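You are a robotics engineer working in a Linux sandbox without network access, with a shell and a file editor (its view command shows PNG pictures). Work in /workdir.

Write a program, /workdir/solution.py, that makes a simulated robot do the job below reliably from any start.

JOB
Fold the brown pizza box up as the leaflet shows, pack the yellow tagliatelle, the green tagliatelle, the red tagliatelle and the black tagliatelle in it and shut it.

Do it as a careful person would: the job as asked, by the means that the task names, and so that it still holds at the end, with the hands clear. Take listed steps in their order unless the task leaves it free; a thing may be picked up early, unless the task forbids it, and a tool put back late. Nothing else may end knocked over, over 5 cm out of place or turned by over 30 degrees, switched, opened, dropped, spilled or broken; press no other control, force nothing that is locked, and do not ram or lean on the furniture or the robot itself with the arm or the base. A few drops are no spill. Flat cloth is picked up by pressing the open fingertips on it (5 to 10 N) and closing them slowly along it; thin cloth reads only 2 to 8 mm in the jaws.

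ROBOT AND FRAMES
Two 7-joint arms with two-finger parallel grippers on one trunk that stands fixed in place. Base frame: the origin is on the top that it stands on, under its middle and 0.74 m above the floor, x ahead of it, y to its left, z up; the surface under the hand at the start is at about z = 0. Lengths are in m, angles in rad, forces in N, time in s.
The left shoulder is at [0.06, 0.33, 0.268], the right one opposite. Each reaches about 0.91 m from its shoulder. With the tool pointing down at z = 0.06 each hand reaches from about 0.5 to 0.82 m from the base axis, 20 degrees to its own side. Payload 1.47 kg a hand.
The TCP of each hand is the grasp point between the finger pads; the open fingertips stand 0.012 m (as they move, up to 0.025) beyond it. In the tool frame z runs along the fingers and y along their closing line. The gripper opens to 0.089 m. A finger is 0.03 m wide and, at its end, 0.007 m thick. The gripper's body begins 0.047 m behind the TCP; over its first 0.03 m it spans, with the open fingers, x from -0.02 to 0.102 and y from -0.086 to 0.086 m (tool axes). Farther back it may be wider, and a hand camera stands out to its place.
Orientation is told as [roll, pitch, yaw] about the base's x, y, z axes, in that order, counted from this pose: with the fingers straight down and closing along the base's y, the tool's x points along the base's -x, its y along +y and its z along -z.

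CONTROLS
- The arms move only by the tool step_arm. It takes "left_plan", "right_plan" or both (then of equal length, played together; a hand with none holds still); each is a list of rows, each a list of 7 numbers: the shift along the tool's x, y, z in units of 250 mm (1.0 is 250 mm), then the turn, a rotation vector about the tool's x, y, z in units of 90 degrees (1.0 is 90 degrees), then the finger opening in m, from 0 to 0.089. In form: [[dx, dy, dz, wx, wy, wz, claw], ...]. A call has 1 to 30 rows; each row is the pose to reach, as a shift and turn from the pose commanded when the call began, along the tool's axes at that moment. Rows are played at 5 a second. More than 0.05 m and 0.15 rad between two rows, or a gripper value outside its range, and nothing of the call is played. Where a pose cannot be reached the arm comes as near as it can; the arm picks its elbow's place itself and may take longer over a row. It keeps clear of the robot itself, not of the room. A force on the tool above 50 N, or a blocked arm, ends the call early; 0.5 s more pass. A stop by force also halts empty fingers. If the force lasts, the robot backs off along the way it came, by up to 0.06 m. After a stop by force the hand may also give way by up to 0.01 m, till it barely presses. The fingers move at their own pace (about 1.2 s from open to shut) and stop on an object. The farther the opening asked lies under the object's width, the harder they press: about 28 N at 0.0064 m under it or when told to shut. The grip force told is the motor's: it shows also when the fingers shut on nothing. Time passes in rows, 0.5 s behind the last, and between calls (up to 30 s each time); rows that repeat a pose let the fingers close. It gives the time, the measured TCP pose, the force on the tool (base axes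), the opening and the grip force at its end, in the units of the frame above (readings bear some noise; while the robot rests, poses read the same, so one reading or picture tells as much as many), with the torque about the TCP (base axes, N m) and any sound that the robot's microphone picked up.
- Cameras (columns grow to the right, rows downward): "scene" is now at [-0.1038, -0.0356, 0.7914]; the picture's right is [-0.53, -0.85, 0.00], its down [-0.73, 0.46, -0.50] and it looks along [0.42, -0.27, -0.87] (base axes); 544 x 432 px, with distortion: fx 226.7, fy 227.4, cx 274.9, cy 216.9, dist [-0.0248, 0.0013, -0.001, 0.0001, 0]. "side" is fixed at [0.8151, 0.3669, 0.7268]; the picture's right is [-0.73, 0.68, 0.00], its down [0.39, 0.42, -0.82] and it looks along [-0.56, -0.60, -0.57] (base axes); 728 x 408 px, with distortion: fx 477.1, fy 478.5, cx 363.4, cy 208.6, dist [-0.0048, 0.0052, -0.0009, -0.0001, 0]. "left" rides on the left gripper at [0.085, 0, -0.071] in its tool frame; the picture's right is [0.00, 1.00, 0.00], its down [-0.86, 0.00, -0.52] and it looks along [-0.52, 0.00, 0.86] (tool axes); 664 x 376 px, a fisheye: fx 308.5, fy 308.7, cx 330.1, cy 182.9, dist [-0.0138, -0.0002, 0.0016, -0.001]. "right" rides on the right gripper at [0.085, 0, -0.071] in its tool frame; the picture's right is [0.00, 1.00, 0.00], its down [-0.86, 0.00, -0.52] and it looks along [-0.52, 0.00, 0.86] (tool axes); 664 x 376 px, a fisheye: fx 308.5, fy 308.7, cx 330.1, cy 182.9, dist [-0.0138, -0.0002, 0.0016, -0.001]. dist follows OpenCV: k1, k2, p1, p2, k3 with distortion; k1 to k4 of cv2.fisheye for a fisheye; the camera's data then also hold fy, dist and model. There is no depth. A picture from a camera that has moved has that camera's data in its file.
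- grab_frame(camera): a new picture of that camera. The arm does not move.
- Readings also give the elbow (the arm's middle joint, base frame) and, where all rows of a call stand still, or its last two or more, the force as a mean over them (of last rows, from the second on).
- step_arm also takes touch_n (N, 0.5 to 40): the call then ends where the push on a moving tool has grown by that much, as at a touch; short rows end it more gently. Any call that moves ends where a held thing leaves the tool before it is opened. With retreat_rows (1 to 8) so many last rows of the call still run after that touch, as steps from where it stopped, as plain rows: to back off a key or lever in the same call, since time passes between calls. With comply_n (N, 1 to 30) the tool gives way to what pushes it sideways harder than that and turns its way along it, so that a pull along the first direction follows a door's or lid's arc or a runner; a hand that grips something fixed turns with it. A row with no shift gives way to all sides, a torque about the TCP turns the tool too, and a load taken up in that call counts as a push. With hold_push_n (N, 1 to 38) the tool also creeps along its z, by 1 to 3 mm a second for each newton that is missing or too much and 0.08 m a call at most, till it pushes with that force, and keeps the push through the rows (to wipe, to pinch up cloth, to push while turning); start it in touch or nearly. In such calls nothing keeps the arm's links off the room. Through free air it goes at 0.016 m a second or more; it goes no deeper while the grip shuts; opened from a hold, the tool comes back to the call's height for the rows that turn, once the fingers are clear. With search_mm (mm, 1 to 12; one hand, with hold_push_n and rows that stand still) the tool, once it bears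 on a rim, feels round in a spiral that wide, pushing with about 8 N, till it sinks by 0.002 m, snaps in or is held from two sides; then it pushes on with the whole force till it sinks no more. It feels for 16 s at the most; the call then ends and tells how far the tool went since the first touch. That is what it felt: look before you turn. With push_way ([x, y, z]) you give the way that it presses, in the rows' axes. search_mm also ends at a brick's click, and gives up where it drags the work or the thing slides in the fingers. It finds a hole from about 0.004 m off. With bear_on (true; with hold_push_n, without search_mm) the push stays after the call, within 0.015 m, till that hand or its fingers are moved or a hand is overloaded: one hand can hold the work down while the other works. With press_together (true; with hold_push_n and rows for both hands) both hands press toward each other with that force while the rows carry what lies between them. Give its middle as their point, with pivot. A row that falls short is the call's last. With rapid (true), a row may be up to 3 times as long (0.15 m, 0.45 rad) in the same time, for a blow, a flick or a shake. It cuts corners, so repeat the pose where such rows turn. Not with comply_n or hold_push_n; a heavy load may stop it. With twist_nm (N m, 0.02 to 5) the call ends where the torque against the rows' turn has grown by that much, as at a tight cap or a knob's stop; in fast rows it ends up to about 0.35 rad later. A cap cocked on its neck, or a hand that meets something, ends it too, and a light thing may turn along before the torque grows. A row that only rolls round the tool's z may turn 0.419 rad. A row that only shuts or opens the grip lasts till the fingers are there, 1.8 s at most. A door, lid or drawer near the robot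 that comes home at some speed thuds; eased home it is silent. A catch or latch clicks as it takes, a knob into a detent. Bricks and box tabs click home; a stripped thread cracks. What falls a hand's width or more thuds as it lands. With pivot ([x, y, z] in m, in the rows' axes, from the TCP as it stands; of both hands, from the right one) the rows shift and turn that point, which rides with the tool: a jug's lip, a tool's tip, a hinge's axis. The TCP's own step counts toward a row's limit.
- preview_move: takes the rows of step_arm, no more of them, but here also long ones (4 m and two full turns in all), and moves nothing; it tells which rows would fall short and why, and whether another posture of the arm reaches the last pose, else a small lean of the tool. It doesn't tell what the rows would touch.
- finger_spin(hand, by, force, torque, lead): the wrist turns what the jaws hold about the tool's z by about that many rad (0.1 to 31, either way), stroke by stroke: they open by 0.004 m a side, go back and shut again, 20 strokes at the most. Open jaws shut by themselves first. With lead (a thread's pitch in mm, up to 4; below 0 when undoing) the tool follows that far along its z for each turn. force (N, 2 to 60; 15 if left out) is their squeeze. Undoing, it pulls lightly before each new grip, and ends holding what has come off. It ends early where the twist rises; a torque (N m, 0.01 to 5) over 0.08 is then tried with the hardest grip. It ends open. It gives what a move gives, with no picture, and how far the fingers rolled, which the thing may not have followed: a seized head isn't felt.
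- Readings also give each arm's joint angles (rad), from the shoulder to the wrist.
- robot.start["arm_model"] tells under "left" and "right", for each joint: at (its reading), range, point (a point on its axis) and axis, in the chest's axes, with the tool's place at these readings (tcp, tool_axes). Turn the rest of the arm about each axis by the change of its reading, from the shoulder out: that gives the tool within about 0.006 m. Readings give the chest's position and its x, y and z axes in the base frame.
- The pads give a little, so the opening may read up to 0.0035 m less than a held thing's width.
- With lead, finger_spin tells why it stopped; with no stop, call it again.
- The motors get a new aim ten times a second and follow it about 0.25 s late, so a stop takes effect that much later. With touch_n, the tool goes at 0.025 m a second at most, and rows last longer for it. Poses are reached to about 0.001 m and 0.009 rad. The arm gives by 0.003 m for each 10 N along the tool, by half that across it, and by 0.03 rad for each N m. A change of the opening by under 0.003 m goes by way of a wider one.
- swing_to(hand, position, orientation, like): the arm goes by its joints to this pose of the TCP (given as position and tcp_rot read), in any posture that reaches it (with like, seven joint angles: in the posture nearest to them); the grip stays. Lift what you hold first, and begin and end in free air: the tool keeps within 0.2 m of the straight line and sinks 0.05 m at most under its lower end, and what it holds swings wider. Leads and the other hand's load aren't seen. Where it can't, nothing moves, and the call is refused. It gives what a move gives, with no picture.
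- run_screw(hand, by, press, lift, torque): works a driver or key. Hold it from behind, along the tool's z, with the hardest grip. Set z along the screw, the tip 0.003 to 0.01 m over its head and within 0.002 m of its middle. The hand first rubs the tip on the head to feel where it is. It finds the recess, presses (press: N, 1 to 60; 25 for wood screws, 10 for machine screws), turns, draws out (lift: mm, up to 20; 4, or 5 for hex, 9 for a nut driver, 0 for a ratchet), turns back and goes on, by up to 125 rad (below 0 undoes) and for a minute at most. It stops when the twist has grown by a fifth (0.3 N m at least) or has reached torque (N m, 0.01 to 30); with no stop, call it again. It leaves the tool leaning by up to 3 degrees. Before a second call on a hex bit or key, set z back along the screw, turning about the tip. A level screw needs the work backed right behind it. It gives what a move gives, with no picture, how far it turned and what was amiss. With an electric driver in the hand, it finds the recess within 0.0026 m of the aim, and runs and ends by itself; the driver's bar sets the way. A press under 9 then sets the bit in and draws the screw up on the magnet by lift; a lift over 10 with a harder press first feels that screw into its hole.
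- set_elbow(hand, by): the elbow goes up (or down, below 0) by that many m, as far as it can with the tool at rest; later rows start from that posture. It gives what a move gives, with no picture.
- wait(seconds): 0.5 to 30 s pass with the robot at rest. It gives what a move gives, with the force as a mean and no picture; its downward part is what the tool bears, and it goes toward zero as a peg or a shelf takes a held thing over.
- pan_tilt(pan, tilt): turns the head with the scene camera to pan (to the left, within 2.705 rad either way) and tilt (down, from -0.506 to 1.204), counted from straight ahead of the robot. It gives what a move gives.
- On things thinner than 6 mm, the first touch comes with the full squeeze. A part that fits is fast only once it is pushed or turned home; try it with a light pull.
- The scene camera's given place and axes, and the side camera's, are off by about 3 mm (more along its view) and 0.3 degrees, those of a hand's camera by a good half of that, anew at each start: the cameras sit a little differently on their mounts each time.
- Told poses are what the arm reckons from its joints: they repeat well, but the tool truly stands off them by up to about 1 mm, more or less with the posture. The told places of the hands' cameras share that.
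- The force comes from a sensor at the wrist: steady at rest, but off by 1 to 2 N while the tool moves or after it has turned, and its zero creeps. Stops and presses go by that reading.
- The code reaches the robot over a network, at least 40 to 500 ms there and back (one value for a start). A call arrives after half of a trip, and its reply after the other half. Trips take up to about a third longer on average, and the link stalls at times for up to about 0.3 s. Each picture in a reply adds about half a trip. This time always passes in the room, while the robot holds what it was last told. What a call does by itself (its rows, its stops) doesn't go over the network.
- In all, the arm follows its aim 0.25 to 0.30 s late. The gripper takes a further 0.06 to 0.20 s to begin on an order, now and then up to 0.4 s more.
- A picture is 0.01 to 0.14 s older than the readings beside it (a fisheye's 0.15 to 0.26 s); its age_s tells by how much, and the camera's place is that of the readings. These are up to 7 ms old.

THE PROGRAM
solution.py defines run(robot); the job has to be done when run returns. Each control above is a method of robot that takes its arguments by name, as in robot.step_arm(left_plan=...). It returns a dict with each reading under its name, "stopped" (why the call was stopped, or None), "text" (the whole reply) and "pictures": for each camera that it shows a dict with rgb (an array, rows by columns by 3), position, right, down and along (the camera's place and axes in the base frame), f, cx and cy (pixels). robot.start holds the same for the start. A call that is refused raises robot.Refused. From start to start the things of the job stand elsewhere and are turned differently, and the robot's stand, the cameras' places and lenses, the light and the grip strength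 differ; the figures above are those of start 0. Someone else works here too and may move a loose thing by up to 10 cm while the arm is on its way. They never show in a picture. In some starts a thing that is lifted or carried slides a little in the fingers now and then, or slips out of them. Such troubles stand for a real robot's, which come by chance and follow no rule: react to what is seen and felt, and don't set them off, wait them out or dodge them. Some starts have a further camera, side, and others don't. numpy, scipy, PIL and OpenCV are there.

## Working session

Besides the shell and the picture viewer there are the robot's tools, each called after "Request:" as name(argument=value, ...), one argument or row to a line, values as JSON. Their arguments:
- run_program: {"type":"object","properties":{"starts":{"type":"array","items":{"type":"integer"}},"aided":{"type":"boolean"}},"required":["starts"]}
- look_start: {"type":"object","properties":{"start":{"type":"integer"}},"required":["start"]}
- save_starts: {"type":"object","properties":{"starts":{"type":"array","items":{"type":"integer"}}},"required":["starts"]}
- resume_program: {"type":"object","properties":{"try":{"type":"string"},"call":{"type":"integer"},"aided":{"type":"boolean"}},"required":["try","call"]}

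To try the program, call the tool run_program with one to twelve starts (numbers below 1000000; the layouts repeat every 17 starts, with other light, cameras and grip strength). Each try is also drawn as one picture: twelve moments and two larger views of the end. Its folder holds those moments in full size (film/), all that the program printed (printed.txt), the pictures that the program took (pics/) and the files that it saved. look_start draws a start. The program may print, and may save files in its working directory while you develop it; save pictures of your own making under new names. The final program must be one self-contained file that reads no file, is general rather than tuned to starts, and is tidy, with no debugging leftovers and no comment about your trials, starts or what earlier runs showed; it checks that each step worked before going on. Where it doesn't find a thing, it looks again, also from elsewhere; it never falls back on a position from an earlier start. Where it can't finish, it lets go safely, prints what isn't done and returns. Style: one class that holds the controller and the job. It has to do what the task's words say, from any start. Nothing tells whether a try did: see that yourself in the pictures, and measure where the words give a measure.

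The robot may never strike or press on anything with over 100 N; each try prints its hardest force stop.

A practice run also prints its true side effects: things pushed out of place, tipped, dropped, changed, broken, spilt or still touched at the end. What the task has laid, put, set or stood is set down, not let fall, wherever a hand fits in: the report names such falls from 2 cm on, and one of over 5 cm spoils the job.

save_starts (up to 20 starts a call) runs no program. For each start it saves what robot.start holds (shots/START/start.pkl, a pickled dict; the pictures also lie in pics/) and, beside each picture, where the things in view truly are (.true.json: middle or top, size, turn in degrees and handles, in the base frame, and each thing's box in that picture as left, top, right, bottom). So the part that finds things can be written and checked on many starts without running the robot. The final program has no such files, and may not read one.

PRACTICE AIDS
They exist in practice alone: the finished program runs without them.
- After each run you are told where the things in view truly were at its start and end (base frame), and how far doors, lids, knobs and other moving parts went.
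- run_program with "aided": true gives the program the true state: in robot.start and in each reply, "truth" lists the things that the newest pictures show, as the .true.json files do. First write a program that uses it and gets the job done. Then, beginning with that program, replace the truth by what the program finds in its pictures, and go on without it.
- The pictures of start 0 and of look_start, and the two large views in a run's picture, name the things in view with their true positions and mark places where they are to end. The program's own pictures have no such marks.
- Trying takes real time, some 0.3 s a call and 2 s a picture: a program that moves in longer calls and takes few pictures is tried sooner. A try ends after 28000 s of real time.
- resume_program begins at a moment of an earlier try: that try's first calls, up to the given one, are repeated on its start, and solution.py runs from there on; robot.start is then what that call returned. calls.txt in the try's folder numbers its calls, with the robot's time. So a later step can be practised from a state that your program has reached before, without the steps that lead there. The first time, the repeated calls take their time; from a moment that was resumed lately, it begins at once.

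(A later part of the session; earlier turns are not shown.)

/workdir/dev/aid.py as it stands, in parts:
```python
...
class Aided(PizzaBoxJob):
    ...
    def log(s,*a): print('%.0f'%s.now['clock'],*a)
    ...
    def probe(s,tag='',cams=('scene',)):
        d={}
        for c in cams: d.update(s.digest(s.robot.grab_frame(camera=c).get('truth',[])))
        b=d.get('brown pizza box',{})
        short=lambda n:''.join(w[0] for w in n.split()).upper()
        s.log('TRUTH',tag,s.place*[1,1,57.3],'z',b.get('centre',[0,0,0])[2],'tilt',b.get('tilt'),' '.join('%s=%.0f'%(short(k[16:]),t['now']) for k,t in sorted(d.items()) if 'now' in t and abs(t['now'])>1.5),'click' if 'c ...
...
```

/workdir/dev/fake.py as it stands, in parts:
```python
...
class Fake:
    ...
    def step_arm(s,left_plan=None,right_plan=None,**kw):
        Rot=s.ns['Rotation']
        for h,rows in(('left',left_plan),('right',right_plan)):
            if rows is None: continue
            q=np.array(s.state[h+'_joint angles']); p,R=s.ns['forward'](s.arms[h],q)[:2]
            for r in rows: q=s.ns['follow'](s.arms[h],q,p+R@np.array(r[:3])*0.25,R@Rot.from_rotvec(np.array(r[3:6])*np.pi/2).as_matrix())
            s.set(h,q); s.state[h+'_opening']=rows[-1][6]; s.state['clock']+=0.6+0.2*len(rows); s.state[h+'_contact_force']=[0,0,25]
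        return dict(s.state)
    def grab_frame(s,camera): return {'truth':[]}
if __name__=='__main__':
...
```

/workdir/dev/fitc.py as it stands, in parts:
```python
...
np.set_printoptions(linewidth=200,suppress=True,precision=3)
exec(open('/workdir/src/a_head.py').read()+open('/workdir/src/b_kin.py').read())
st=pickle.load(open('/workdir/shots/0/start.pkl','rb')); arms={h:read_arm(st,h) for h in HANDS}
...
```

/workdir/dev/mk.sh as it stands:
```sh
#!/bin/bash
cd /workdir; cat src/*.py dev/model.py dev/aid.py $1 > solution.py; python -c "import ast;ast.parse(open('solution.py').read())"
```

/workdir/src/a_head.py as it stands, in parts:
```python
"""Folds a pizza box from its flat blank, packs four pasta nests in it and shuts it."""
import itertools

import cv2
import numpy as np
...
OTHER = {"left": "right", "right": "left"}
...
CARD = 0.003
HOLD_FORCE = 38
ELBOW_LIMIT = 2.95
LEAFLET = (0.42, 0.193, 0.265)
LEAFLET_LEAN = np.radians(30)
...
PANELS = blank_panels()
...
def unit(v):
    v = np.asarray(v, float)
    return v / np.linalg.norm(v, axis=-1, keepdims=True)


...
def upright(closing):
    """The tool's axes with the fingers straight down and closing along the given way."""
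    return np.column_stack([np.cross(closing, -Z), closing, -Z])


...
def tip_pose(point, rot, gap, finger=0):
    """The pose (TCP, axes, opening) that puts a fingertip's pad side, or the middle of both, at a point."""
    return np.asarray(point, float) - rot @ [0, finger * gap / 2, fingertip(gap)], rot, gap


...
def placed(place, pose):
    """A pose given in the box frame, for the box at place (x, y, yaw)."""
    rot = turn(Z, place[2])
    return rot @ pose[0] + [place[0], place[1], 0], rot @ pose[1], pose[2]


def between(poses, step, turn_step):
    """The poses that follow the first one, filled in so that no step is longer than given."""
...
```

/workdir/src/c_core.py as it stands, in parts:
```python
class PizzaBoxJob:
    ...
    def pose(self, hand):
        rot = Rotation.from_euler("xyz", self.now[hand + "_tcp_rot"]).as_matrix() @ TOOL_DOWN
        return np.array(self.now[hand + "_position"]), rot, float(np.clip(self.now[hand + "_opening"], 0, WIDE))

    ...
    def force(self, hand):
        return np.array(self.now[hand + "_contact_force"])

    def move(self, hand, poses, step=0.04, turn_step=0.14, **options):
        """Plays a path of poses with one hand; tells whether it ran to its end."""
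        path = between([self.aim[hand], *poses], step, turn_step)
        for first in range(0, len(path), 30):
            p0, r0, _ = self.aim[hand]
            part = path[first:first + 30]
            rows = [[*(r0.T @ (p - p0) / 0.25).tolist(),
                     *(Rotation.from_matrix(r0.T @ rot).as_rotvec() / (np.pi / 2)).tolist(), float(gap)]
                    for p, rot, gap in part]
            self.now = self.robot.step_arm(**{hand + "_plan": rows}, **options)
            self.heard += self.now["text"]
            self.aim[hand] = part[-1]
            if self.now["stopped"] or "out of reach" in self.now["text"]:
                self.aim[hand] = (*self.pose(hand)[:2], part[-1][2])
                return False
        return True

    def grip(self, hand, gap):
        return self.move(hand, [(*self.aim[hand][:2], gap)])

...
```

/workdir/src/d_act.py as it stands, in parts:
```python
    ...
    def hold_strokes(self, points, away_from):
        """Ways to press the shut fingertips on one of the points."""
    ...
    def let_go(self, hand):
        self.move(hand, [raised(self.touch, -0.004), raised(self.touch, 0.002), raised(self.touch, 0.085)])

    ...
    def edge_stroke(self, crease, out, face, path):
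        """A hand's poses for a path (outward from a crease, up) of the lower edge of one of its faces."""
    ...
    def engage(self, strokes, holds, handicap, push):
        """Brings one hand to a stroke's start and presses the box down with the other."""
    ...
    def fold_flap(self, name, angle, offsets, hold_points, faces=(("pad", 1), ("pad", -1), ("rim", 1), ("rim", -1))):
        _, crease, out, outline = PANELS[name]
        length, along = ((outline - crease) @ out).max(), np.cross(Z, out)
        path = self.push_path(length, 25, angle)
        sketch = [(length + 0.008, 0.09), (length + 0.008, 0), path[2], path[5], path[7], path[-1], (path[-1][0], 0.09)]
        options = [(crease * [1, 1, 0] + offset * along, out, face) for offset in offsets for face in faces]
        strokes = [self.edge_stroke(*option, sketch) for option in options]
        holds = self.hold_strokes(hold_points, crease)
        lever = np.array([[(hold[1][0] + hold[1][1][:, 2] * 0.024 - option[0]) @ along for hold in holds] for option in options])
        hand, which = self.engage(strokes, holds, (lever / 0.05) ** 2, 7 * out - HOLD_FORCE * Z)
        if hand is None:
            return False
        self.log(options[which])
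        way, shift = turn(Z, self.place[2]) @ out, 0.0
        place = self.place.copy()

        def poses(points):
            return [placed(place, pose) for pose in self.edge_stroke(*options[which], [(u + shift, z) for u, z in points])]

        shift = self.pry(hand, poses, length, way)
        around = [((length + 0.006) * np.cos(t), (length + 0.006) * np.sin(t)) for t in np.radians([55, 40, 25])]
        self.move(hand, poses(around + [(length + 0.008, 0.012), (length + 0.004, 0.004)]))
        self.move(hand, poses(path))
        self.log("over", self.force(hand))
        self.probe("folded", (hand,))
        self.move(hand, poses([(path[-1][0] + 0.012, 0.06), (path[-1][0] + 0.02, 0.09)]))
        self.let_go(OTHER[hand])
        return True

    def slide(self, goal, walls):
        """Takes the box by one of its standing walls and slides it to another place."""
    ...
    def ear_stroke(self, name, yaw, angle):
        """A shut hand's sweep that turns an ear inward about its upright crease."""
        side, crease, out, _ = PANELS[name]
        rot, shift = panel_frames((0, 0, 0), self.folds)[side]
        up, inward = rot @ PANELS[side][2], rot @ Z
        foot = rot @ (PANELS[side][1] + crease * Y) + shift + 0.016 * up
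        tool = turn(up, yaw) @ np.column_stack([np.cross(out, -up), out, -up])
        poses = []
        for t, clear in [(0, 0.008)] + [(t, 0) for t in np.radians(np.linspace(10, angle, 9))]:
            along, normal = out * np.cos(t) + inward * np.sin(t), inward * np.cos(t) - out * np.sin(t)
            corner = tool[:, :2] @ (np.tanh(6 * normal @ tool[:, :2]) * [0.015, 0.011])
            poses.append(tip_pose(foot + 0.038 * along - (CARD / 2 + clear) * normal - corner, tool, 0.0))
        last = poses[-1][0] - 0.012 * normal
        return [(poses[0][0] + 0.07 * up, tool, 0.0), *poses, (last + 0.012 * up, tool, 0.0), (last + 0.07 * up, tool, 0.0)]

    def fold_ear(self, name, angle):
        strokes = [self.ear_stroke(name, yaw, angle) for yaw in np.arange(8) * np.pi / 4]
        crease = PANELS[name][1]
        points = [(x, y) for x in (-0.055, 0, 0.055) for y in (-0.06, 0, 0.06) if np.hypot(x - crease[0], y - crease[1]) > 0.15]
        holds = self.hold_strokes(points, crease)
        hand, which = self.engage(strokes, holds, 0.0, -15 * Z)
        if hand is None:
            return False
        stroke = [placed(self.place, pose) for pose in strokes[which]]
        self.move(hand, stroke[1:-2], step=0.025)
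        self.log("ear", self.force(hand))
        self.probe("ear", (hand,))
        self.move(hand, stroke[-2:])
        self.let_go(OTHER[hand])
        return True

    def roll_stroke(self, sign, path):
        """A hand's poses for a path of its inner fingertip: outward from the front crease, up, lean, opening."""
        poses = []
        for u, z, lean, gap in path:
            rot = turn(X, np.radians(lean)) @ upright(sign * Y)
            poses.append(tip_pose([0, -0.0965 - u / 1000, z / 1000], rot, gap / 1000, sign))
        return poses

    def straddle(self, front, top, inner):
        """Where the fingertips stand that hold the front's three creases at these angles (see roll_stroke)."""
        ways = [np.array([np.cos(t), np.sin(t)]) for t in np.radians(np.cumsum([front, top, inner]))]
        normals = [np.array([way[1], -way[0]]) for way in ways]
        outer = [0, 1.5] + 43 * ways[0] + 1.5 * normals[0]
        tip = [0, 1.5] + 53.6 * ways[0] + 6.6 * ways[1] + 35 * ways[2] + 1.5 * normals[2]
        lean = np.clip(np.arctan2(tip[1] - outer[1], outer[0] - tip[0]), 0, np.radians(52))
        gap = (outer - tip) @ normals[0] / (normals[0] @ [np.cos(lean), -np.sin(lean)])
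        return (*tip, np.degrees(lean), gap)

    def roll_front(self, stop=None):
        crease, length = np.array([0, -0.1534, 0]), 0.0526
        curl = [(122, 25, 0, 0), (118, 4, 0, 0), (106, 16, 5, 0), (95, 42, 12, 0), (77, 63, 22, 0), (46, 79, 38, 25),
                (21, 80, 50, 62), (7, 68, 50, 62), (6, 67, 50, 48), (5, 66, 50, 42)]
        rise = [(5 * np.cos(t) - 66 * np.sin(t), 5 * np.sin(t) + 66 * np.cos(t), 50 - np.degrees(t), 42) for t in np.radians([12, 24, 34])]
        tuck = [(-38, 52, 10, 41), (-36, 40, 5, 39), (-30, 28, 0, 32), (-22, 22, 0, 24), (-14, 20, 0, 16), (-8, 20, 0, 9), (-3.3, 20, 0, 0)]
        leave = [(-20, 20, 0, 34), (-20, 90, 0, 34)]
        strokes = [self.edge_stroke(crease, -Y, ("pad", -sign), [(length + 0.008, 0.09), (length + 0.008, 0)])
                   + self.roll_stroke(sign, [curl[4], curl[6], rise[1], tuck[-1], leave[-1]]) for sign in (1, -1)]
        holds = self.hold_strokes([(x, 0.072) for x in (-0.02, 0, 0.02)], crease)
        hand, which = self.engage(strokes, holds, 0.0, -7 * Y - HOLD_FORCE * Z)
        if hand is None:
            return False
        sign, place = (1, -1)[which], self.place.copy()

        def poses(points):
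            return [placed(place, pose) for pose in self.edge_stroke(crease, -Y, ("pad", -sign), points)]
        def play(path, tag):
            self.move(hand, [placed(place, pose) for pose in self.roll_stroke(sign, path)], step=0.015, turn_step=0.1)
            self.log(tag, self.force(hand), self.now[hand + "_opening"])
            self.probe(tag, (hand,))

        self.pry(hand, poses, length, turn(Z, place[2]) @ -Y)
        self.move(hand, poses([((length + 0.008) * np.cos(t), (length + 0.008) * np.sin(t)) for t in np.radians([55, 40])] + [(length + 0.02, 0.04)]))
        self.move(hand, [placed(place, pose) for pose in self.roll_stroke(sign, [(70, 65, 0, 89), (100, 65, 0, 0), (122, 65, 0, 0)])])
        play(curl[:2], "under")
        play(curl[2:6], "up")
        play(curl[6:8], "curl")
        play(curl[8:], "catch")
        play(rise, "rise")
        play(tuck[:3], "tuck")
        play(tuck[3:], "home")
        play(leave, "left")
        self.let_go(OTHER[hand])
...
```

View /workdir/pics/m.png

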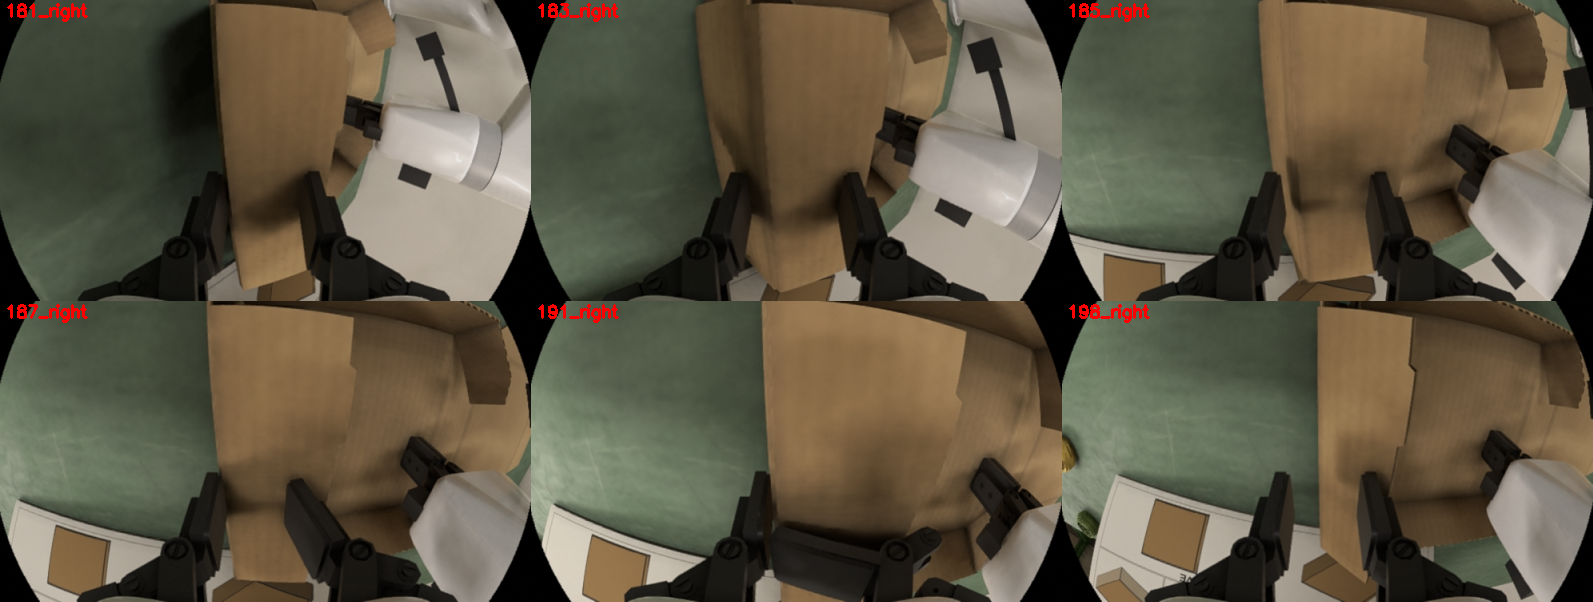

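```bash
cd /workdir && tail -12 runs/020_start2/solution.py; tail -8 runs/018_start2/solution.py; cut -c1-170 runs/020_start2/printed.txt | grep -v press | head -60; tail -22 runs/025_start2/solution.py
```

```text
        if not ok: s.log('NOT OK',hand,s.now['stopped'],[l for l in s.now['text'].split('\n') if 'reach' in l])
        return ok
def run(robot):
    j=Aided(robot,(0.51,-0.165,-94)); 
    if j.place is None or j.now['clock']>0: j.probe('begin',('scene','left'))
    j.folds['right side']=70
    j.slide((0.27,-0.02,0.0),[((0.0916,y),X) for y in(-0.05,0,0.05)]); j.probe('slid',('scene','left','right'))
    grid=[(x,y) for x in(0.05,0.02) for y in(-0.06,-0.03,0,0.03,0.06)]
    j.fold_flap('left side',148,(-0.06,-0.03,0,0.03,0.06),grid); j.probe('ls')
    for n,a in (('right front ear',150),('left front ear',160),('left back ear',155),('right back ear',165)):
        j.folds.setdefault('left side',70)
        j.fold_ear(n,a); j.probe(n)
        ok=super().move(hand,poses,*a,**k)
        if not ok: s.log('NOT OK',hand,s.now['stopped'],[l for l in s.now['text'].split('\n') if 'reach' in l])
        return ok
def run(robot):
    j=Aided(robot)
    grid=[(x,y) for x in(-0.06,-0.02) for y in(-0.06,-0.03,0,0.03,0.06)]
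    faces=(("pad",1),("pad",-1)) if j.place[0]>0.183 else (("rim",1),("rim",-1))
    j.fold_flap('right side',143,(-0.06,-0.03,0,0.03,0.06),grid,faces); j.probe('rs')
39 TRUTH begin [ 0.113 -0.167  1.993] z 0.002 tilt 0 RS=70  (5s)
39 slide 0.43 left 1
47 pinch 0.0027 [-1.5  0.   1.9]
53 TRUTH slid [ 0.266 -0.02  -0.307] z 0.002 tilt 0 RS=70  (33s)
53 plan 2.69 left 19 [ 0.057 -0.063  0.03 ]
58 refused it found no way there; nothing moved
58 plan 3.13 left 19 [ 0.057 -0.063  0.03 ]
58 refused it found no way there; nothing moved
58 plan 5.32 right 13 [0.057 0.031 0.03 ]
76 (array([-0.092, -0.03 ,  0.   ]), array([-1., -0., -0.]), ('pad', -1))
78 floor -0.0001 [-0.8 -1.4  4.2]
80 edge -0.004 [-6.9 -2.1  5.9] [-2.322  0.482  0.6  ]
81 edge -0.0076 [-14.5  -2.9   7.7] [-5.634  0.501  0.5  ]
83 arc -0.002 [-13.5  -5.6   9.5] [ 4.5  0.7 32.2]
87 over [-5.7 -2.   9.9]
87 TRUTH folded [ 0.268 -0.021  0.306] z 0.001 tilt 0 LBE=-10 LFE=-10 LS=140 RS=70  (85s)
90 TRUTH ls [ 0.263 -0.019  0.308] z 0.002 tilt 0 LS=71 RS=70  (91s)
90 plan 0.83 right 4 [0.    0.06  0.027]
94 refused it found no way there; nothing moved
94 plan 0.99 right 4 [0.    0.06  0.027]
94 refused it found no way there; nothing moved
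94 plan 1.1 right 4 [0.    0.06  0.027]
94 refused it found no way there; nothing moved
94 plan 1.11 left 4 [-0.055  0.     0.027]
112 ear [-0.9 -0.9 -0.1]
112 TRUTH ear [ 0.263 -0.018  0.306] z 0.002 tilt 0 LS=71 RFE=144 RS=68  (125s)
115 TRUTH right front ear [ 0.263 -0.019  0.308] z 0.002 tilt 0 LS=71 RFE=74 RS=63  (131s)
115 plan 0.76 left 4 [0.06  0.065 0.028]
115 refused it found no way there; nothing moved
115 plan 0.94 left 2 [0.06  0.065 0.028]
115 refused it found no way there; nothing moved
115 plan 1.07 left 5 [0.06  0.065 0.028]
115 refused it found no way there; nothing moved
115 plan 1.21 left 7 [0.06  0.065 0.028]
115 refused it found no way there; nothing moved
115 TRUTH left front ear [ 0.263 -0.019  0.308] z 0.002 tilt 0 LS=71 RFE=74 RS=63  (141s)
115 plan 1.43 right 6 [ 0.061 -0.003  0.03 ]
115 refused it found no way there; nothing moved
115 plan 1.65 right 5 [0.062 0.059 0.03 ]
115 refused it found no way there; nothing moved
115 plan 2.28 right 6 [ 0.061 -0.003  0.03 ]
136 ear [1.  0.5 0.5]
136 TRUTH ear [ 0.263 -0.019  0.207] z 0.002 tilt 0 LBE=150 LS=66 RFE=74 RS=63  (167s)
139 TRUTH left back ear [ 0.262 -0.018  0.206] z 0.002 tilt 0 LBE=77 LS=63 RFE=74 RS=63  (172s)
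139 plan 0.41 left 1 [-0.055  0.     0.027]
153 ear [-0.9  0.2  0.1]
153 TRUTH ear [ 0.263 -0.018  0.119] z 0.002 tilt 0 LBE=77 LS=63 RBE=161 RFE=74 RS=62  (196s)
156 TRUTH right back ear [ 0.262 -0.018  0.306] z 0.002 tilt 0 LBE=77 LS=63 RBE=84 RFE=74 RS=59  (203s)
        for h in HANDS: s.robot.set(h,np.array(d['q'][h])); s.robot.state[h+'_opening']=d['gap'][h]
        s.now=dict(s.robot.state); s.aim={h:s.pose(h) for h in HANDS}; s.place=np.array(d['place']); s.folds=d['folds']; s.leaflet=np.array(d['leaflet']); s.left_limit=d['limit']
    def schedule(s,goals):
        r=super().schedule(goals)
        if r is None and not hasattr(s.robot,'set'): s.dump()
        return r
def run(robot):
    j=Aided(robot,(0.533,-0.173,-95)); j.place=np.array([0.283,-0.023,0.168]); place=j.place.copy(); hand='right'
    sign=1 if j.aim[hand][1][:,1]@Y>0 else -1
    def play(path,tag):
        j.move(hand,[placed(place,p) for p in j.roll_stroke(sign,path)],step=0.008,turn_step=0.08)
        j.log(tag,j.force(hand),j.now[hand+'_opening'],np.round(path[-1])); j.probe('',(hand,))
    S=j.straddle
    play([(8,68,50,55),S(50,12,88)],'catch')
    play([S(62,11,77),S(70,10,70),S(80,10,60),S(90,10,60)],'rise')
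    play([S(90,12,75),S(90,15,90)],'flat')
    play([S(90,35,90)],'35')
    play([S(90,55,90)],'55')
    play([S(90,75,90),S(90,83,90)],'83')
    play([(-8,22,0,9),(-3.3,22,0,0),(-3.3,22,0,0)],'home')
    play([(-20,22,0,34),(-20,22,0,34),(-20,22,0,34)],'open')
    play([(-20,90,0,34)],'left')
```

```bash
cd /workdir && python - <<'E'
import re
s=open('src/d_act.py').read()
s=s.replace('''        self.log("over", self.force(hand))
        self.probe("folded", (hand,))
''','''        self.log("over", self.force(hand))
        self.now = self.robot.wait(seconds=DWELL)
        self.probe("folded", (hand,))
''')
old=s[s.index('    def fold_ear('):s.index('    def roll_stroke(')]
new='''    def nudge_stroke(self, name, tool):
        """A shut hand's push that sets the side wall upright next to one of its ears."""
        side, crease, _, _ = PANELS[name]
        out = PANELS[side][2]
        rot = upright(unit(tool[:, 1] * [1, 1, 0]))
        corner = np.abs(out @ rot[:, :2]) @ [0.015, 0.007]
        wall = PANELS[side][1] * X + 0.6 * crease * Y + (corner + CARD / 2) * out
        return [tip_pose(wall + u * out + z * Z, rot, 0.0)
                for u, z in [(0.024, 0.08), (0.024, 0.038), (-0.001, 0.038), (0.012, 0.042), (0.012, 0.09)]]

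    def fold_ear(self, name, angle, straighten=False):
        strokes = [self.ear_stroke(name, yaw, angle) for yaw in np.arange(8) * np.pi / 4]
        if straighten:
            strokes = [stroke + self.nudge_stroke(name, stroke[0][1]) for stroke in strokes]
        crease = PANELS[name][1]
        points = [(x, y) for x in (-0.055, 0, 0.055) for y in (-0.06, 0, 0.06) if np.hypot(x - crease[0], y - crease[1]) > 0.15]
        holds = self.hold_strokes(points, crease)
        hand, which = self.engage(strokes, holds, 0.0, -15 * Z)
        if hand is None:
            return False
        stroke = [placed(self.place, pose) for pose in strokes[which]]
        self.move(hand, stroke[1:11], step=0.025)
        self.probe("ear", (hand,))
        self.move(hand, stroke[11:], step=0.025)
        self.let_go(OTHER[hand])
        return True

'''
s=s.replace(old,new)
s=s.replace("outer = [0, 1.5] + 43 * ways[0]","outer = [0, 1.5] + low * ways[0]").replace("def straddle(self, front, top, inner):","def straddle(self, front, top, inner, low=43):")
old=s[s.index("        rise = [(5 * np.cos"):s.index("        strokes = [self.edge_stroke(crease, -Y")]
new='''        rise = [(8, 68, 50, 55)] + [self.straddle(*state) for state in [(50, 12, 88), (62, 11, 77), (70, 10, 70), (80, 10, 60), (90, 10, 60, 38)]]
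        tuck = [self.straddle(*state) for state in [(90, 12, 75, 33), (90, 15, 90, 30), (90, 35, 90, 24), (90, 55, 90, 20), (90, 75, 90, 20)]]
        home = [(-8, 22, 0, 9), (-3.3, 22, 0, 0), (-3.3, 22, 0, 0), (-3.3, 22, 0, 0)]
        leave = [(-15, 22, 0, 24), (-15, 22, 0, 24), (-15, 90, 0, 24)]
'''
s=s.replace(old,new)
s=s.replace("[curl[4], curl[6], rise[1], tuck[-1], leave[-1]]","[curl[4], curl[6], tuck[1], home[-1], leave[-1]]")
old=s[s.index('        play(curl[:2], "under")'):]
new='''        play(curl[:8], "curl")
        play(rise, "rise")
        play(tuck[:2], "flat")
        play(tuck[2:3], "35")
        play(tuck[3:], "75")
        play(home, "home")
        play(leave, "left")
        self.let_go(OTHER[hand])
        return True
'''
s=s.replace(old,new)
open('src/d_act.py','w').write(s)
s=open('src/a_head.py').read()
s=s.replace("HOLD_FORCE = 38\n","HOLD_FORCE = 38\nDWELL = 7\n")
open('src/a_head.py','w').write(s)
E
cat > dev/x1.py <<'E'
def run(robot):
    j=Aided(robot,(0.51,-0.165,-94))
    offs=(-0.06,-0.03,0,0.03,0.06)
    j.fold_flap('right side',156,offs,[(x,y) for x in(-0.06,-0.02) for y in offs]); j.folds['right side']=87; j.probe('rs')
    j.slide((0.27,-0.02,0.0),[((0.0916,y),X) for y in(-0.05,0,0.05)]); j.probe('slid',('scene','left'))
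    j.fold_flap('left side',156,offs,[(x,y) for x in(0.05,0.02) for y in offs]); j.folds['left side']=87; j.probe('ls')
    for n,st in (('right front ear',0),('right back ear',1),('left back ear',0),('left front ear',1)):
        j.fold_ear(n,163,st); j.folds[n]=84; j.probe(n)
    j.slide((0.28,-0.02,0.17),[((s*0.0916,y),s*X) for y in(-0.02,0.02) for s in(1,-1)]); j.probe('slid',('scene','left'))
    j.roll_front(); j.probe('end',('scene','right'))
E
sed -i 's/    def grab_frame(s,camera)/    def wait(s,seconds):\n        s.state["clock"]+=seconds; return dict(s.state)\n    def grab_frame(s,camera)/' dev/fake.py
dev/mk.sh dev/x1.py && time python dev/fake.py 2 | grep -v -e press -e TRUTH -e edge -e floor -e arc
```

```text
0 plan 2.56 left 11 [-0.067  0.     0.03 ]
22 (array([0.092, 0.   , 0.   ]), array([1., 0., 0.]), ('rim', -1))
34 over [ 0  0 25]
43 slide 0.4 left 1
49 pinch 0.0 [ 0  0 25]
54 plan 4.31 left 19 [ 0.027 -0.032  0.03 ]
55 plan 5.0 left 19 [ 0.027 -0.032  0.03 ]
55 plan 6.29 right 12 [0.026 0.063 0.03 ]
69 (array([-0.092, -0.03 ,  0.   ]), array([-1., -0., -0.]), ('pad', 1))
81 over [ 0  0 25]
91 plan 0.53 right 6 [0.    0.06  0.027]
106 plan 0.78 left 2 [-0.055  0.     0.027]
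123 plan 1.02 right 6 [ 0.061 -0.003  0.03 ]
140 plan 1.09 left 6 [0.061 0.003 0.03 ]
162 slide 0.52 left 5
171 pinch 0.0 [ 0  0 25]
175 plan 2.73 right 1 [0.02  0.072 0.027]
200 curl [ 0  0 25] 0.062
202 rise [ 0  0 25] 0.04985367985530232
203 flat [ 0  0 25] 0.04358044531614856
204 35 [ 0  0 25] 0.03838382842046588
206 75 [ 0  0 25] 0.01847947067729225
207 home [ 0  0 25] 0.0
209 left [ 0  0 25] 0.024
real	0m26.425s
user	0m40.940s
sys	0m2.961s
```

Request:
run_program(
  starts=[2],
  aided=true,
)

```text
start 2: the program ran to its end; ended at 292 s after 163 calls; force stops 2, the hardest at 67 N; side effects: none; picture: runs/028_start2/film.png
truly, at the start (base frame, m): brown pizza box middle [0.11, -0.165, 0.002], turned 2.0 degrees; yellow tagliatelle middle [0.391, -0.491, 0.014], turned 91.0 degrees; brown pizza box inside top [0.11, -0.163, 0.003], turned 2.0 degrees; green tagliatelle middle [0.557, -0.528, 0.014], turned 1.0 degrees; red tagliatelle middle [0.14, -0.466, 0.026], turned 175.0 degrees; black tagliatelle middle [0.147, -0.554, 0.026], turned -145.0 degrees; leaflet middle [0.51, -0.165, 0.133], turned -94.0 degrees; brown pizza box right back ear middle [0.224, -0.038, 0.002], turned to 0.0 degrees (shut 90.0, open 0.0); brown pizza box right side middle [0.228, -0.161, 0.002], turned to 0.0 degrees (shut 90.0, open 0.0); pasta board middle [0.093, -0.514, 0.006], turned -85.0 degrees; brown pizza box right lid wing middle [0.21, 0.083, 0.002], turned to 0.0 degrees (shut 90.0, open 0.0); brown pizza box right front ear middle [0.232, -0.283, 0.002], turned to -0.0 degrees (shut 90.0, open 0.0); brown pizza box back wall middle [0.106, -0.041, 0.002], turned to -0.0 degrees (shut 90.0, open 0.0); crumb tray middle [0.37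, -0.62, 0.01], turned -3.0 degrees; brown pizza box lid middle [0.102, 0.077, 0.002], turned to 0.0 degrees (shut 90.0, open 0.0)
truly, at the end (base frame, m): brown pizza box middle [0.281, -0.03, 0.002], turned 10.0 degrees; yellow tagliatelle middle [0.391, -0.491, 0.014], turned 91.0 degrees; brown pizza box inside top [0.281, -0.028, 0.003], turned 10.0 degrees; green tagliatelle middle [0.557, -0.528, 0.014], turned 1.0 degrees; red tagliatelle middle [0.14, -0.466, 0.026], turned 175.0 degrees; black tagliatelle middle [0.147, -0.554, 0.026], turned -145.0 degrees; brown pizza box inner wall middle [0.3, -0.136, 0.063], turned to 70.6 degrees (shut 90.0, open 0.0); brown pizza box wall top middle [0.304, -0.158, 0.047], turned to 26.9 degrees (shut 90.0, open 0.0); brown pizza box front wall middle [0.301, -0.141, 0.023], turned to 51.9 degrees (shut 90.0, open 0.0); brown pizza box left front ear middle [0.236, -0.135, 0.029], turned to 85.9 degrees (shut 90.0, open 0.0); brown pizza box right back ear middle [0.339, 0.077, 0.037], turned to 85.9 degrees (shut 90.0, open 0.0); brown pizza box back wall middle [0.26, 0.092, 0.002], turned to 0.1 degrees (shut 90.0, open 0.0); brown pizza box left back ear middle [0.166, 0.074, 0.028], turned to -6.0 degrees (shut 90.0, open 0.0); brown pizza box right front ear middle [0.407, -0.132, 0.024], turned to -10.2 degrees (shut 90.0, open 0.0); brown pizza box left side middle [0.19, -0.046, 0.028], turned to 88.1 degrees (shut 90.0, open 0.0); brown pizza box right side middle [0.382, -0.012, 0.026], turned to 67.2 degrees (shut 90.0, open 0.0)
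truly, parts that move: brown pizza box right back ear turns from 90 (shut) to 0 (open) degrees: 0 at the start, -26.1 to 165.3 on the way, 85.9 at the end; brown pizza box right side turns from 90 (shut) to 0 (open) degrees: 0 at the start, 0 to 145.7 on the way, 67.2 at the end; brown pizza box right lid wing turns from 90 (shut) to 0 (open) degrees: 0 at the start, 0 to 0.1 on the way, 0.1 at the end; brown pizza box right front ear turns from 90 (shut) to 0 (open) degrees: -0 at the start, -26.1 to -0 on the way, -10.2 at the end; brown pizza box back wall turns from 90 (shut) to 0 (open) degrees: -0 at the start, -0 to 0.9 on the way, 0.1 at the end; brown pizza box lid turns from 90 (shut) to 0 (open) degrees: 0 at the start, -0.4 to 0 on the way, 0 at the end; brown pizza box lid flap turns from 90 (shut) to 0 (open) degrees: 0 at the start, 0 to 0 on the way, 0 at the end; brown pizza box front wall turns from 90 (shut) to 0 (open) degrees: -0 at the start, -0.1 to 90.6 on the way, 51.9 at the end
measured one []
191 TRUTH ear [ 0.245 -0.009 -8.89 ] z 0.002 tilt 0 LBE=-8 LS=69 RBE=86 RFE=-8 RS=82  (301s)
196 TRUTH left back ear [ 0.263 -0.043 -3.675] z 0.002 tilt 0 LBE=-6 LFE=-14 LS=88 RBE=86 RFE=-8 RS=82  (309s)
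196 plan 1.04 left 0 [0.061 0.003 0.03 ]
215 press right [-1.3  0.5  5.5]
216 press right [-3.4 -2.1 13.9]
217 press right [-1.3 -1.7 13.4]
218 press right [-2.8 -0.9 15.9]
222 TRUTH ear [ 0.264 -0.043 -3.863] z 0.002 tilt 0 LBE=-6 LFE=161 LS=84 RBE=86 RFE=-8 RS=82  (350s)
228 TRUTH left front ear [ 0.264 -0.043 -3.863] z 0.002 tilt 0 LBE=-6 LFE=84 LS=86 RBE=86 RFE=-8 RS=82  (360s)
228 slide 0.69 left 4
241 pinch 0.0027 [-0.8 -0.3 -0.3]
246 TRUTH slid [ 0.279 -0.021  9.936] z 0.002 tilt 0 LFE=84 LS=86 RBE=86 RFE=-8 RS=86  (387s)
246 plan 2.18 right 1 [0.    0.072 0.027]
257 press left [-2.7  3.2 13.3]
258 press left [-4.9  9.7 28.9]
259 press left [-6.5 11.1 37.1]
260 press left [-1.1  9.  34.4]
263 floor -0.0002 [-0.7 -0.9  4.1]
264 edge -0.004 [  2.9 -16.5   8.3] [ 2.318 -6.553  0.6  ]
267 arc 0.0029 [  0.9 -14.2  11.9] [-1.4  8.7 34.2]
274 curl [ 1.3 -2.6  2.5] 0.0628
274 TRUTH curl [ 0.28  -0.023  9.692] z 0.001 tilt 0 FW=42 IW=85 LBE=-6 LFE=84 LS=86 RBE=86 RFE=-16 RS=78 WT=18  (439s)
277 rise [ 2.3 -5.4  4.8] 0.0512
277 TRUTH rise [ 0.28  -0.023  9.57 ] z 0.002 tilt 1 FW=88 IW=62 LBE=-6 LFE=89 LS=84 RBE=86 RFE=-16 RS=66 WT=9  (445s)
278 NOT OK right stopped in row 4 (right hand): the held thing left the tool; the commanded pose is now the measured one []
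278 flat [ 0.1 -2.5  1.4] 0.0433
278 TRUTH flat [ 0.28  -0.022  9.93 ] z 0.002 tilt 0 FW=88 IW=80 LBE=-6 LFE=89 LS=84 RBE=86 RFE=-12 RS=62 WT=13  (450s)
280 NOT OK right stopped in row 2 (right hand): the held thing left the tool; the commanded pose is now the measured one []
280 35 [-0.4 -0.9  3.1] 0.0389
280 TRUTH 35 [ 0.28  -0.02  10.232] z 0.002 tilt 0 FW=88 IW=106 LBE=-6 LFE=89 LS=84 RBE=86 RFE=-7 RS=60 WT=13  (456s)
282 75 [-0.8 -0.2  8.2] 0.0199
282 TRUTH 75 [ 0.28  -0.02   9.958] z 0.002 tilt 0 FW=90 IW=125 LBE=-6 LFE=90 LS=87 RBE=86 RFE=-7 RS=60 WT=34  (462s)
286 home [ 0.5 -1.8  2.4] 0.0092
286 TRUTH home [ 0.279 -0.02   9.958] z 0.002 tilt 0 FW=91 IW=122 LBE=-6 LFE=90 LS=88 RBE=86 RFE=-7 RS=59 WT=57  (469s)
289 left [ 0.4 -0.7  0.2] 0.0265
289 TRUTH left [ 0.281 -0.03  10.043] z 0.002 tilt 0 FW=52 IW=71 LBE=-6 LFE=86 LS=88 RBE=86 RFE=-10 RS=67 WT=27  (476s)
291 TRUTH end [ 0.281 -0.03  10.043] z 0.002 tilt 0 FW=52 IW=71 LBE=-6 LFE=86 LS=88 RBE=86 RFE=-10 RS=67 WT=27  (482s)
```

```bash
cd /workdir && cut -c1-200 runs/028_start2/printed.txt | grep -v press | head -48; ls runs/028_start2/pics/*.png | xargs -n1 basename | tr '\n' ' '
```

```text
0 plan 2.56 left 11 [-0.067  0.     0.03 ]
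30 (array([0.092, 0.   , 0.   ]), array([1., 0., 0.]), ('rim', -1))
32 floor -0.0001 [-0.4 -1.   0.8]
34 edge -0.004 [ 5.1 -0.4  1.1] [3.749 0.489 0.8  ]
34 edge -0.0083 [10.3 -3.  -0.5] [7.802 0.93  1.1  ]
36 edge -0.0107 [13.1 -2.4 -0.7] [9.931 1.21  1.7  ]
38 arc -0.0007 [13.5  3.9  7.9] [-6.5 -2.5 38.8]
42 over [ 5.1  4.1 12.3]
50 TRUTH folded [ 0.109 -0.164  2.173] z 0.001 tilt 0 RBE=-26 RFE=-26 RS=146  (77s)
53 TRUTH rs [ 0.109 -0.164  2.169] z 0.002 tilt 0 RBE=-11 RFE=-11 RS=86  (83s)
53 slide 0.39 left 1
61 pinch 0.0027 [-0.6 -0.2 -0.8]
67 TRUTH slid [ 0.27 -0.02  0.12] z 0.002 tilt 0 RBE=-11 RFE=-11 RS=86  (106s)
67 plan 4.28 left 19 [ 0.027 -0.032  0.03 ]
71 plan 4.97 left 19 [ 0.027 -0.032  0.03 ]
71 plan 6.26 right 12 [0.026 0.063 0.03 ]
100 (array([-0.092, -0.03 ,  0.   ]), array([-1., -0., -0.]), ('pad', 1))
103 floor -0.0 [-0.1 -1.7  4.2]
105 edge -0.004 [-9.1 -3.2 10.3] [-3.045  1.003  0.5  ]
106 edge -0.0068 [-16.9  -5.   15.4] [-5.664  0.997  0.3  ]
108 arc -0.0012 [-13.6  -4.6   9.1] [ 3.7  0.5 33.9]
112 over [-7.3 -5.1 17. ]
120 TRUTH folded [ 0.272 -0.022  1.333] z 0.001 tilt 0 LBE=-38 LFE=-38 LS=149 RBE=-11 RFE=-11 RS=86  (188s)
124 TRUTH ls [ 0.271 -0.021  1.333] z 0.002 tilt 0 LBE=-17 LFE=-18 LS=88 RBE=-11 RFE=-11 RS=86  (195s)
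124 plan 0.57 right 6 [0.    0.06  0.027]
140 NOT OK right stopped in row 8 (right hand): the force on the tool passed its limit at 67 N (the readings are from after the stop); the commanded pose is now the measured one []
140 TRUTH ear [ 0.261 -0.017 -4.484] z 0.002 tilt 0 LBE=-17 LS=88 RBE=-8 RFE=-6 RS=85  (221s)
145 TRUTH right front ear [ 0.246 -0.011 -8.772] z 0.002 tilt 0 LBE=-17 LS=87 RBE=-8 RFE=-8 RS=86  (230s)
145 plan 0.79 right 3 [-0.06  -0.065  0.03 ]
162 TRUTH ear [ 0.244 -0.009 -7.315] z 0.002 tilt 0 LBE=-17 LFE=-18 LS=87 RBE=165 RFE=-8 RS=80  (258s)
168 TRUTH right back ear [ 0.244 -0.009 -7.181] z 0.002 tilt 0 LBE=-17 LFE=-18 LS=87 RBE=86 RFE=-8 RS=82  (269s)
168 plan 1.16 right 6 [ 0.06  -0.065  0.03 ]
191 NOT OK right stopped in row 4 (right hand): the force on the tool passed its limit at 50 N (the readings are from after the stop); the commanded pose is now the measured one []
191 TRUTH ear [ 0.245 -0.009 -8.89 ] z 0.002 tilt 0 LBE=-8 LS=69 RBE=86 RFE=-8 RS=82  (301s)
196 TRUTH left back ear [ 0.263 -0.043 -3.675] z 0.002 tilt 0 LBE=-6 LFE=-14 LS=88 RBE=86 RFE=-8 RS=82  (309s)
196 plan 1.04 left 0 [0.061 0.003 0.03 ]
222 TRUTH ear [ 0.264 -0.043 -3.863] z 0.002 tilt 0 LBE=-6 LFE=161 LS=84 RBE=86 RFE=-8 RS=82  (350s)
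228 TRUTH left front ear [ 0.264 -0.043 -3.863] z 0.002 tilt 0 LBE=-6 LFE=84 LS=86 RBE=86 RFE=-8 RS=82  (360s)
228 slide 0.69 left 4
241 pinch 0.0027 [-0.8 -0.3 -0.3]
246 TRUTH slid [ 0.279 -0.021  9.936] z 0.002 tilt 0 LFE=84 LS=86 RBE=86 RFE=-8 RS=86  (387s)
246 plan 2.18 right 1 [0.    0.072 0.027]
263 floor -0.0002 [-0.7 -0.9  4.1]
264 edge -0.004 [  2.9 -16.5   8.3] [ 2.318 -6.553  0.6  ]
267 arc 0.0029 [  0.9 -14.2  11.9] [-1.4  8.7 34.2]
274 curl [ 1.3 -2.6  2.5] 0.0628
274 TRUTH curl [ 0.28  -0.023  9.692] z 0.001 tilt 0 FW=42 IW=85 LBE=-6 LFE=84 LS=86 RBE=86 RFE=-16 RS=78 WT=18  (439s)
277 rise [ 2.3 -5.4  4.8] 0.0512
000_left.png 000_right.png 000_scene.png 000_side.png 029_left.png 032_scene.png 042_scene.png 043_left.png 070_right.png 073_scene.png 086_right.png 089_scene.png 102_right.png 105_scene.png 121_right.png 124_scene.png 140_left.png 143_scene.png 154_scene.png 155_left.png 174_right.png 176_right.png 178_right.png 180_right.png 182_right.png 184_right.png 187_right.png 189_scene.png 190_right.png 
```

```bash
cd /workdir && sed -n '58,66p' runs/028_start2/calls.txt; python - <<'E'
s=open('src/d_act.py').read()
s=s.replace("for t, clear in [(0, 0.008)] + [(t, 0) for t in np.radians(np.linspace(10, angle, 9))]:","for t, clear in [(np.radians(-20), 0.008)] + [(t, 0) for t in np.radians(np.linspace(0, angle, 9))]:")
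s=s.replace('''        play(home, "home")
''','''        play(home, "home")
        for z in (20, 18, 15):
            play([(-3.3, z, 0, 0)], "down")
''').replace("leave = [(-15, 22, 0, 24), (-15, 22, 0, 24), (-15, 90, 0, 24)]","leave = [(-15, 15, 0, 24), (-15, 15, 0, 24), (-15, 90, 0, 24)]")
s=s.replace('''        play(rise, "rise")
        play(tuck[:2], "flat")
        play(tuck[2:3], "35")
        play(tuck[3:], "75")
''','''        play(rise, "rise")
        play(tuck[:3], "35")
        play(tuck[3:], "75")
''')
open('src/d_act.py','w').write(s)
s=open('src/c_core.py').read()
old=s[s.index("    def move("):s.index("    def grip(")]
new='''    def move(self, hand, poses, step=0.04, turn_step=0.14, carrying=False, **options):
        """Plays a path of poses with one hand; tells whether it ran to its end."""
        path = between([self.aim[hand], *poses], step, turn_step)
        while path:
            p0, r0, _ = self.aim[hand]
            part = path[:30]
            rows = [[*(r0.T @ (p - p0) / 0.25).tolist(),
                     *(Rotation.from_matrix(r0.T @ rot).as_rotvec() / (np.pi / 2)).tolist(), float(gap)]
                    for p, rot, gap in part]
            self.now = self.robot.step_arm(**{hand + "_plan": rows}, **options)
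            self.heard += self.now["text"]
            stopped = self.now["stopped"] or ""
            if not stopped and "out of reach" not in self.now["text"]:
                self.aim[hand], path = part[-1], path[30:]
                continue
            row = re.search(r"row (\\d+)", stopped)
            row = min(int(row[1]), len(part)) if row else len(part)
            self.aim[hand] = (*self.pose(hand)[:2], part[row - 1][2])
            if carrying or "left the tool" not in stopped:
                return False
            path = between([self.aim[hand], *path[row - 1:]], step * 1.01, turn_step * 1.01)
        return True

'''
s=s.replace(old,new)
open('src/c_core.py','w').write(s)
s=open('src/a_head.py').read()
s=s.replace("import itertools\n","import itertools\nimport re\n")
open('src/a_head.py','w').write(s)
E
cat > dev/x1.py <<'E'
def run(robot):
    j=Aided(robot,(0.51,-0.165,-94)); j.place=np.array([0.271,-0.021,0.0233]); j.folds={'right side':86,'left side':88}
    for n,st in (('right front ear',0),('right back ear',1),('left back ear',0),('left front ear',1)):
        j.fold_ear(n,163,st); j.folds[n]=84; j.probe(n)
    j.slide((0.28,-0.02,0.17),[((s*0.0916,y),s*X) for y in(-0.02,0.02) for s in(1,-1)]); j.probe('slid',('scene',))
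    j.roll_front(); j.probe('end',('scene','right'))
E
dev/mk.sh dev/x1.py
```

```text
58 124.1 s grab_frame
59 127.8 s step_arm
60 130.1 s swing_to
61 131.6 s swing_to
62 132.7 s step_arm
63 133.9 s step_arm
64 135.0 s step_arm
65 135.9 s step_arm
66 136.9 s step_arm
```

Request:
resume_program(
  try="028_start2",
  call=57,
  aided=true,
)

```text
start 2: the program ran to its end; ended at 278 s after 102 calls; force stops 0; side effects: none; picture: runs/029_start2/film.png
truly, at the start (base frame, m): brown pizza box middle [0.11, -0.165, 0.002], turned 2.0 degrees; yellow tagliatelle middle [0.391, -0.491, 0.014], turned 91.0 degrees; brown pizza box inside top [0.11, -0.163, 0.003], turned 2.0 degrees; green tagliatelle middle [0.557, -0.528, 0.014], turned 1.0 degrees; red tagliatelle middle [0.14, -0.466, 0.026], turned 175.0 degrees; black tagliatelle middle [0.147, -0.554, 0.026], turned -145.0 degrees; leaflet middle [0.51, -0.165, 0.133], turned -94.0 degrees; brown pizza box right back ear middle [0.224, -0.038, 0.002], turned to 0.0 degrees (shut 90.0, open 0.0); brown pizza box right side middle [0.228, -0.161, 0.002], turned to 0.0 degrees (shut 90.0, open 0.0); pasta board middle [0.093, -0.514, 0.006], turned -85.0 degrees; brown pizza box right lid wing middle [0.21, 0.083, 0.002], turned to 0.0 degrees (shut 90.0, open 0.0); brown pizza box right front ear middle [0.232, -0.283, 0.002], turned to -0.0 degrees (shut 90.0, open 0.0); brown pizza box back wall middle [0.106, -0.041, 0.002], turned to -0.0 degrees (shut 90.0, open 0.0); crumb tray middle [0.37, -0.62, 0.01], turned -3.0 degrees; brown pizza box lid middle [0.102, 0.077, 0.002], turned to 0.0 degrees (shut 90.0, open 0.0)
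truly, at the end (base frame, m): brown pizza box middle [0.281, -0.022, 0.002], turned 9.0 degrees; yellow tagliatelle middle [0.391, -0.491, 0.014], turned 91.0 degrees; brown pizza box inside top [0.281, -0.021, 0.003], turned 9.0 degrees; green tagliatelle middle [0.557, -0.528, 0.014], turned 1.0 degrees; red tagliatelle middle [0.14, -0.466, 0.026], turned 175.0 degrees; black tagliatelle middle [0.147, -0.554, 0.026], turned -145.0 degrees; brown pizza box inner wall middle [0.299, -0.128, 0.061], turned to 70.8 degrees (shut 90.0, open 0.0); brown pizza box wall top middle [0.302, -0.15, 0.047], turned to 31.3 degrees (shut 90.0, open 0.0); brown pizza box front wall middle [0.3, -0.134, 0.022], turned to 51.6 degrees (shut 90.0, open 0.0); brown pizza box right back ear middle [0.329, 0.084, 0.03], turned to 82.2 degrees (shut 90.0, open 0.0); brown pizza box left front ear middle [0.234, -0.127, 0.029], turned to 85.6 degrees (shut 90.0, open 0.0); brown pizza box right front ear middle [0.36, -0.107, 0.03], turned to 84.2 degrees (shut 90.0, open 0.0); brown pizza box left back ear middle [0.203, 0.064, 0.029], turned to 81.4 degrees (shut 90.0, open 0.0); brown pizza box back wall middle [0.261, 0.099, 0.002], turned to 0.3 degrees (shut 90.0, open 0.0); brown pizza box right side middle [0.373, -0.007, 0.028], turned to 86.1 degrees (shut 90.0, open 0.0); brown pizza box left side middle [0.19, -0.037, 0.028], turned to 87.8 degrees (shut 90.0, open 0.0)
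truly, parts that move: brown pizza box right back ear turns from 90 (shut) to 0 (open) degrees: 0 at the start, -26.1 to 159.5 on the way, 82.2 at the end; brown pizza box right side turns from 90 (shut) to 0 (open) degrees: 0 at the start, 0 to 145.7 on the way, 86.1 at the end; brown pizza box right lid wing turns from 90 (shut) to 0 (open) degrees: 0 at the start, 0 to 0 on the way, 0 at the end; brown pizza box right front ear turns from 90 (shut) to 0 (open) degrees: -0 at the start, -26.1 to 158.5 on the way, 84.2 at the end; brown pizza box back wall turns from 90 (shut) to 0 (open) degrees: -0 at the start, -0 to 0.6 on the way, 0.3 at the end; brown pizza box lid turns from 90 (shut) to 0 (open) degrees: 0 at the start, -0.4 to 0 on the way, 0 at the end; brown pizza box lid flap turns from 90 (shut) to 0 (open) degrees: 0 at the start, 0 to 0 on the way, 0 at the end; brown pizza box front wall turns from 90 (shut) to 0 (open) degrees: -0 at the start, -0.2 to 90.8 on the way, 51.6 at the end
 LBE=157 LS=80 RBE=82 RFE=82 RS=86  (98s)
190 TRUTH left back ear [ 0.271 -0.021  1.144] z 0.002 tilt 0 LBE=82 LFE=-17 LS=78 RBE=82 RFE=82 RS=86  (106s)
190 plan 0.88 left 4 [0.061 0.003 0.03 ]
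205 press right [-1.6 -1.4  5.5]
206 press right [-2.7 -3.  12.9]
207 press right [-2.7 -0.9 12.6]
208 press right [-1.  -1.5 14.1]
212 TRUTH ear [ 0.271 -0.021  1.338] z 0.002 tilt 0 LBE=82 LFE=163 LS=78 RBE=82 RFE=82 RS=86  (136s)
218 TRUTH left front ear [ 0.271 -0.021  1.338] z 0.002 tilt 0 LBE=82 LFE=85 LS=86 RBE=82 RFE=82 RS=86  (147s)
218 slide 0.34 right 4
226 pinch 0.0027 [ 0.5 -0.5  0.2]
230 TRUTH slid [ 0.28  -0.02   9.622] z 0.002 tilt 0 LBE=82 LFE=85 LS=86 RBE=82 RFE=82 RS=86  (163s)
230 plan 2.78 right 1 [0.02  0.072 0.027]
240 press left [-4.   4.3 14. ]
241 press left [-5.3  9.1 27.1]
242 press left [-4.4 11.9 36.4]
243 press left [-3.7  7.6 34.8]
246 floor -0.0002 [-0.6 -1.8  6.2]
248 edge -0.004 [  4.5 -17.2   7.2] [ 1.473 -6.806  0.5  ]
250 arc 0.003 [  1.9 -14.7  11.9] [-3.2  7.7 34.7]
258 curl [ 1.5 -2.9  2.8] 0.0624
258 TRUTH curl [ 0.281 -0.022  9.39 ] z 0.001 tilt 0 FW=51 IW=82 LBE=82 LFE=85 LS=86 RBE=82 RFE=83 RS=85 WT=15  (203s)
260 rise [ 1.8 -3.9  3. ] 0.0504
260 TRUTH rise [ 0.281 -0.022  9.476] z 0.001 tilt 0 FW=90 IW=60 LBE=82 LFE=90 LS=85 RBE=82 RFE=90 RS=84 WT=7  (207s)
263 35 [ 1.2 -5.6  8.2] 0.0372
263 TRUTH 35 [ 0.281 -0.022  9.475] z 0.001 tilt 0 FW=91 IW=106 LBE=82 LFE=96 LS=85 RBE=82 RFE=94 RS=84 WT=13  (214s)
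265 75 [-1.  -5.2 17.4] 0.0252
265 TRUTH 75 [ 0.281 -0.022  9.448] z 0.001 tilt 0 FW=90 IW=119 LBE=82 LFE=90 LS=86 RBE=82 RFE=90 RS=86 WT=31  (220s)
268 home [ 3.4 -3.2  5.4] 0.0128
268 TRUTH home [ 0.281 -0.022  9.476] z 0.001 tilt 0 FW=90 IW=123 LBE=82 LFE=90 LS=87 RBE=82 RFE=90 RS=87 WT=50  (229s)
269 down [ 1.3 -7.9 11.1] 0.0105
269 TRUTH down [ 0.281 -0.022  9.476] z 0.001 tilt 0 FW=90 IW=122 LBE=82 LFE=90 LS=88 RBE=82 RFE=90 RS=88 WT=55  (233s)
270 down [  1.3 -10.5  15.4] 0.0092
270 TRUTH down [ 0.281 -0.022  9.309] z 0.001 tilt 0 FW=90 IW=121 LBE=82 LFE=90 LS=88 RBE=82 RFE=90 RS=88 WT=59  (236s)
271 down [ -2.8 -14.   25.8] 0.0092
271 TRUTH down [ 0.281 -0.022  9.309] z 0.001 tilt 0 FW=90 IW=120 LBE=82 LFE=90 LS=88 RBE=82 RFE=90 RS=88 WT=60  (241s)
275 left [ 0.6 -0.9  0.3] 0.0244
275 TRUTH left [ 0.281 -0.023  9.436] z 0.001 tilt 0 FW=52 IW=71 LBE=81 LFE=86 LS=88 RBE=82 RFE=84 RS=86 WT=31  (250s)
277 TRUTH end [ 0.281 -0.022  9.368] z 0.002 tilt 0 FW=52 IW=71 LBE=81 LFE=86 LS=88 RBE=82 RFE=84 RS=86 WT=31  (255s)
```

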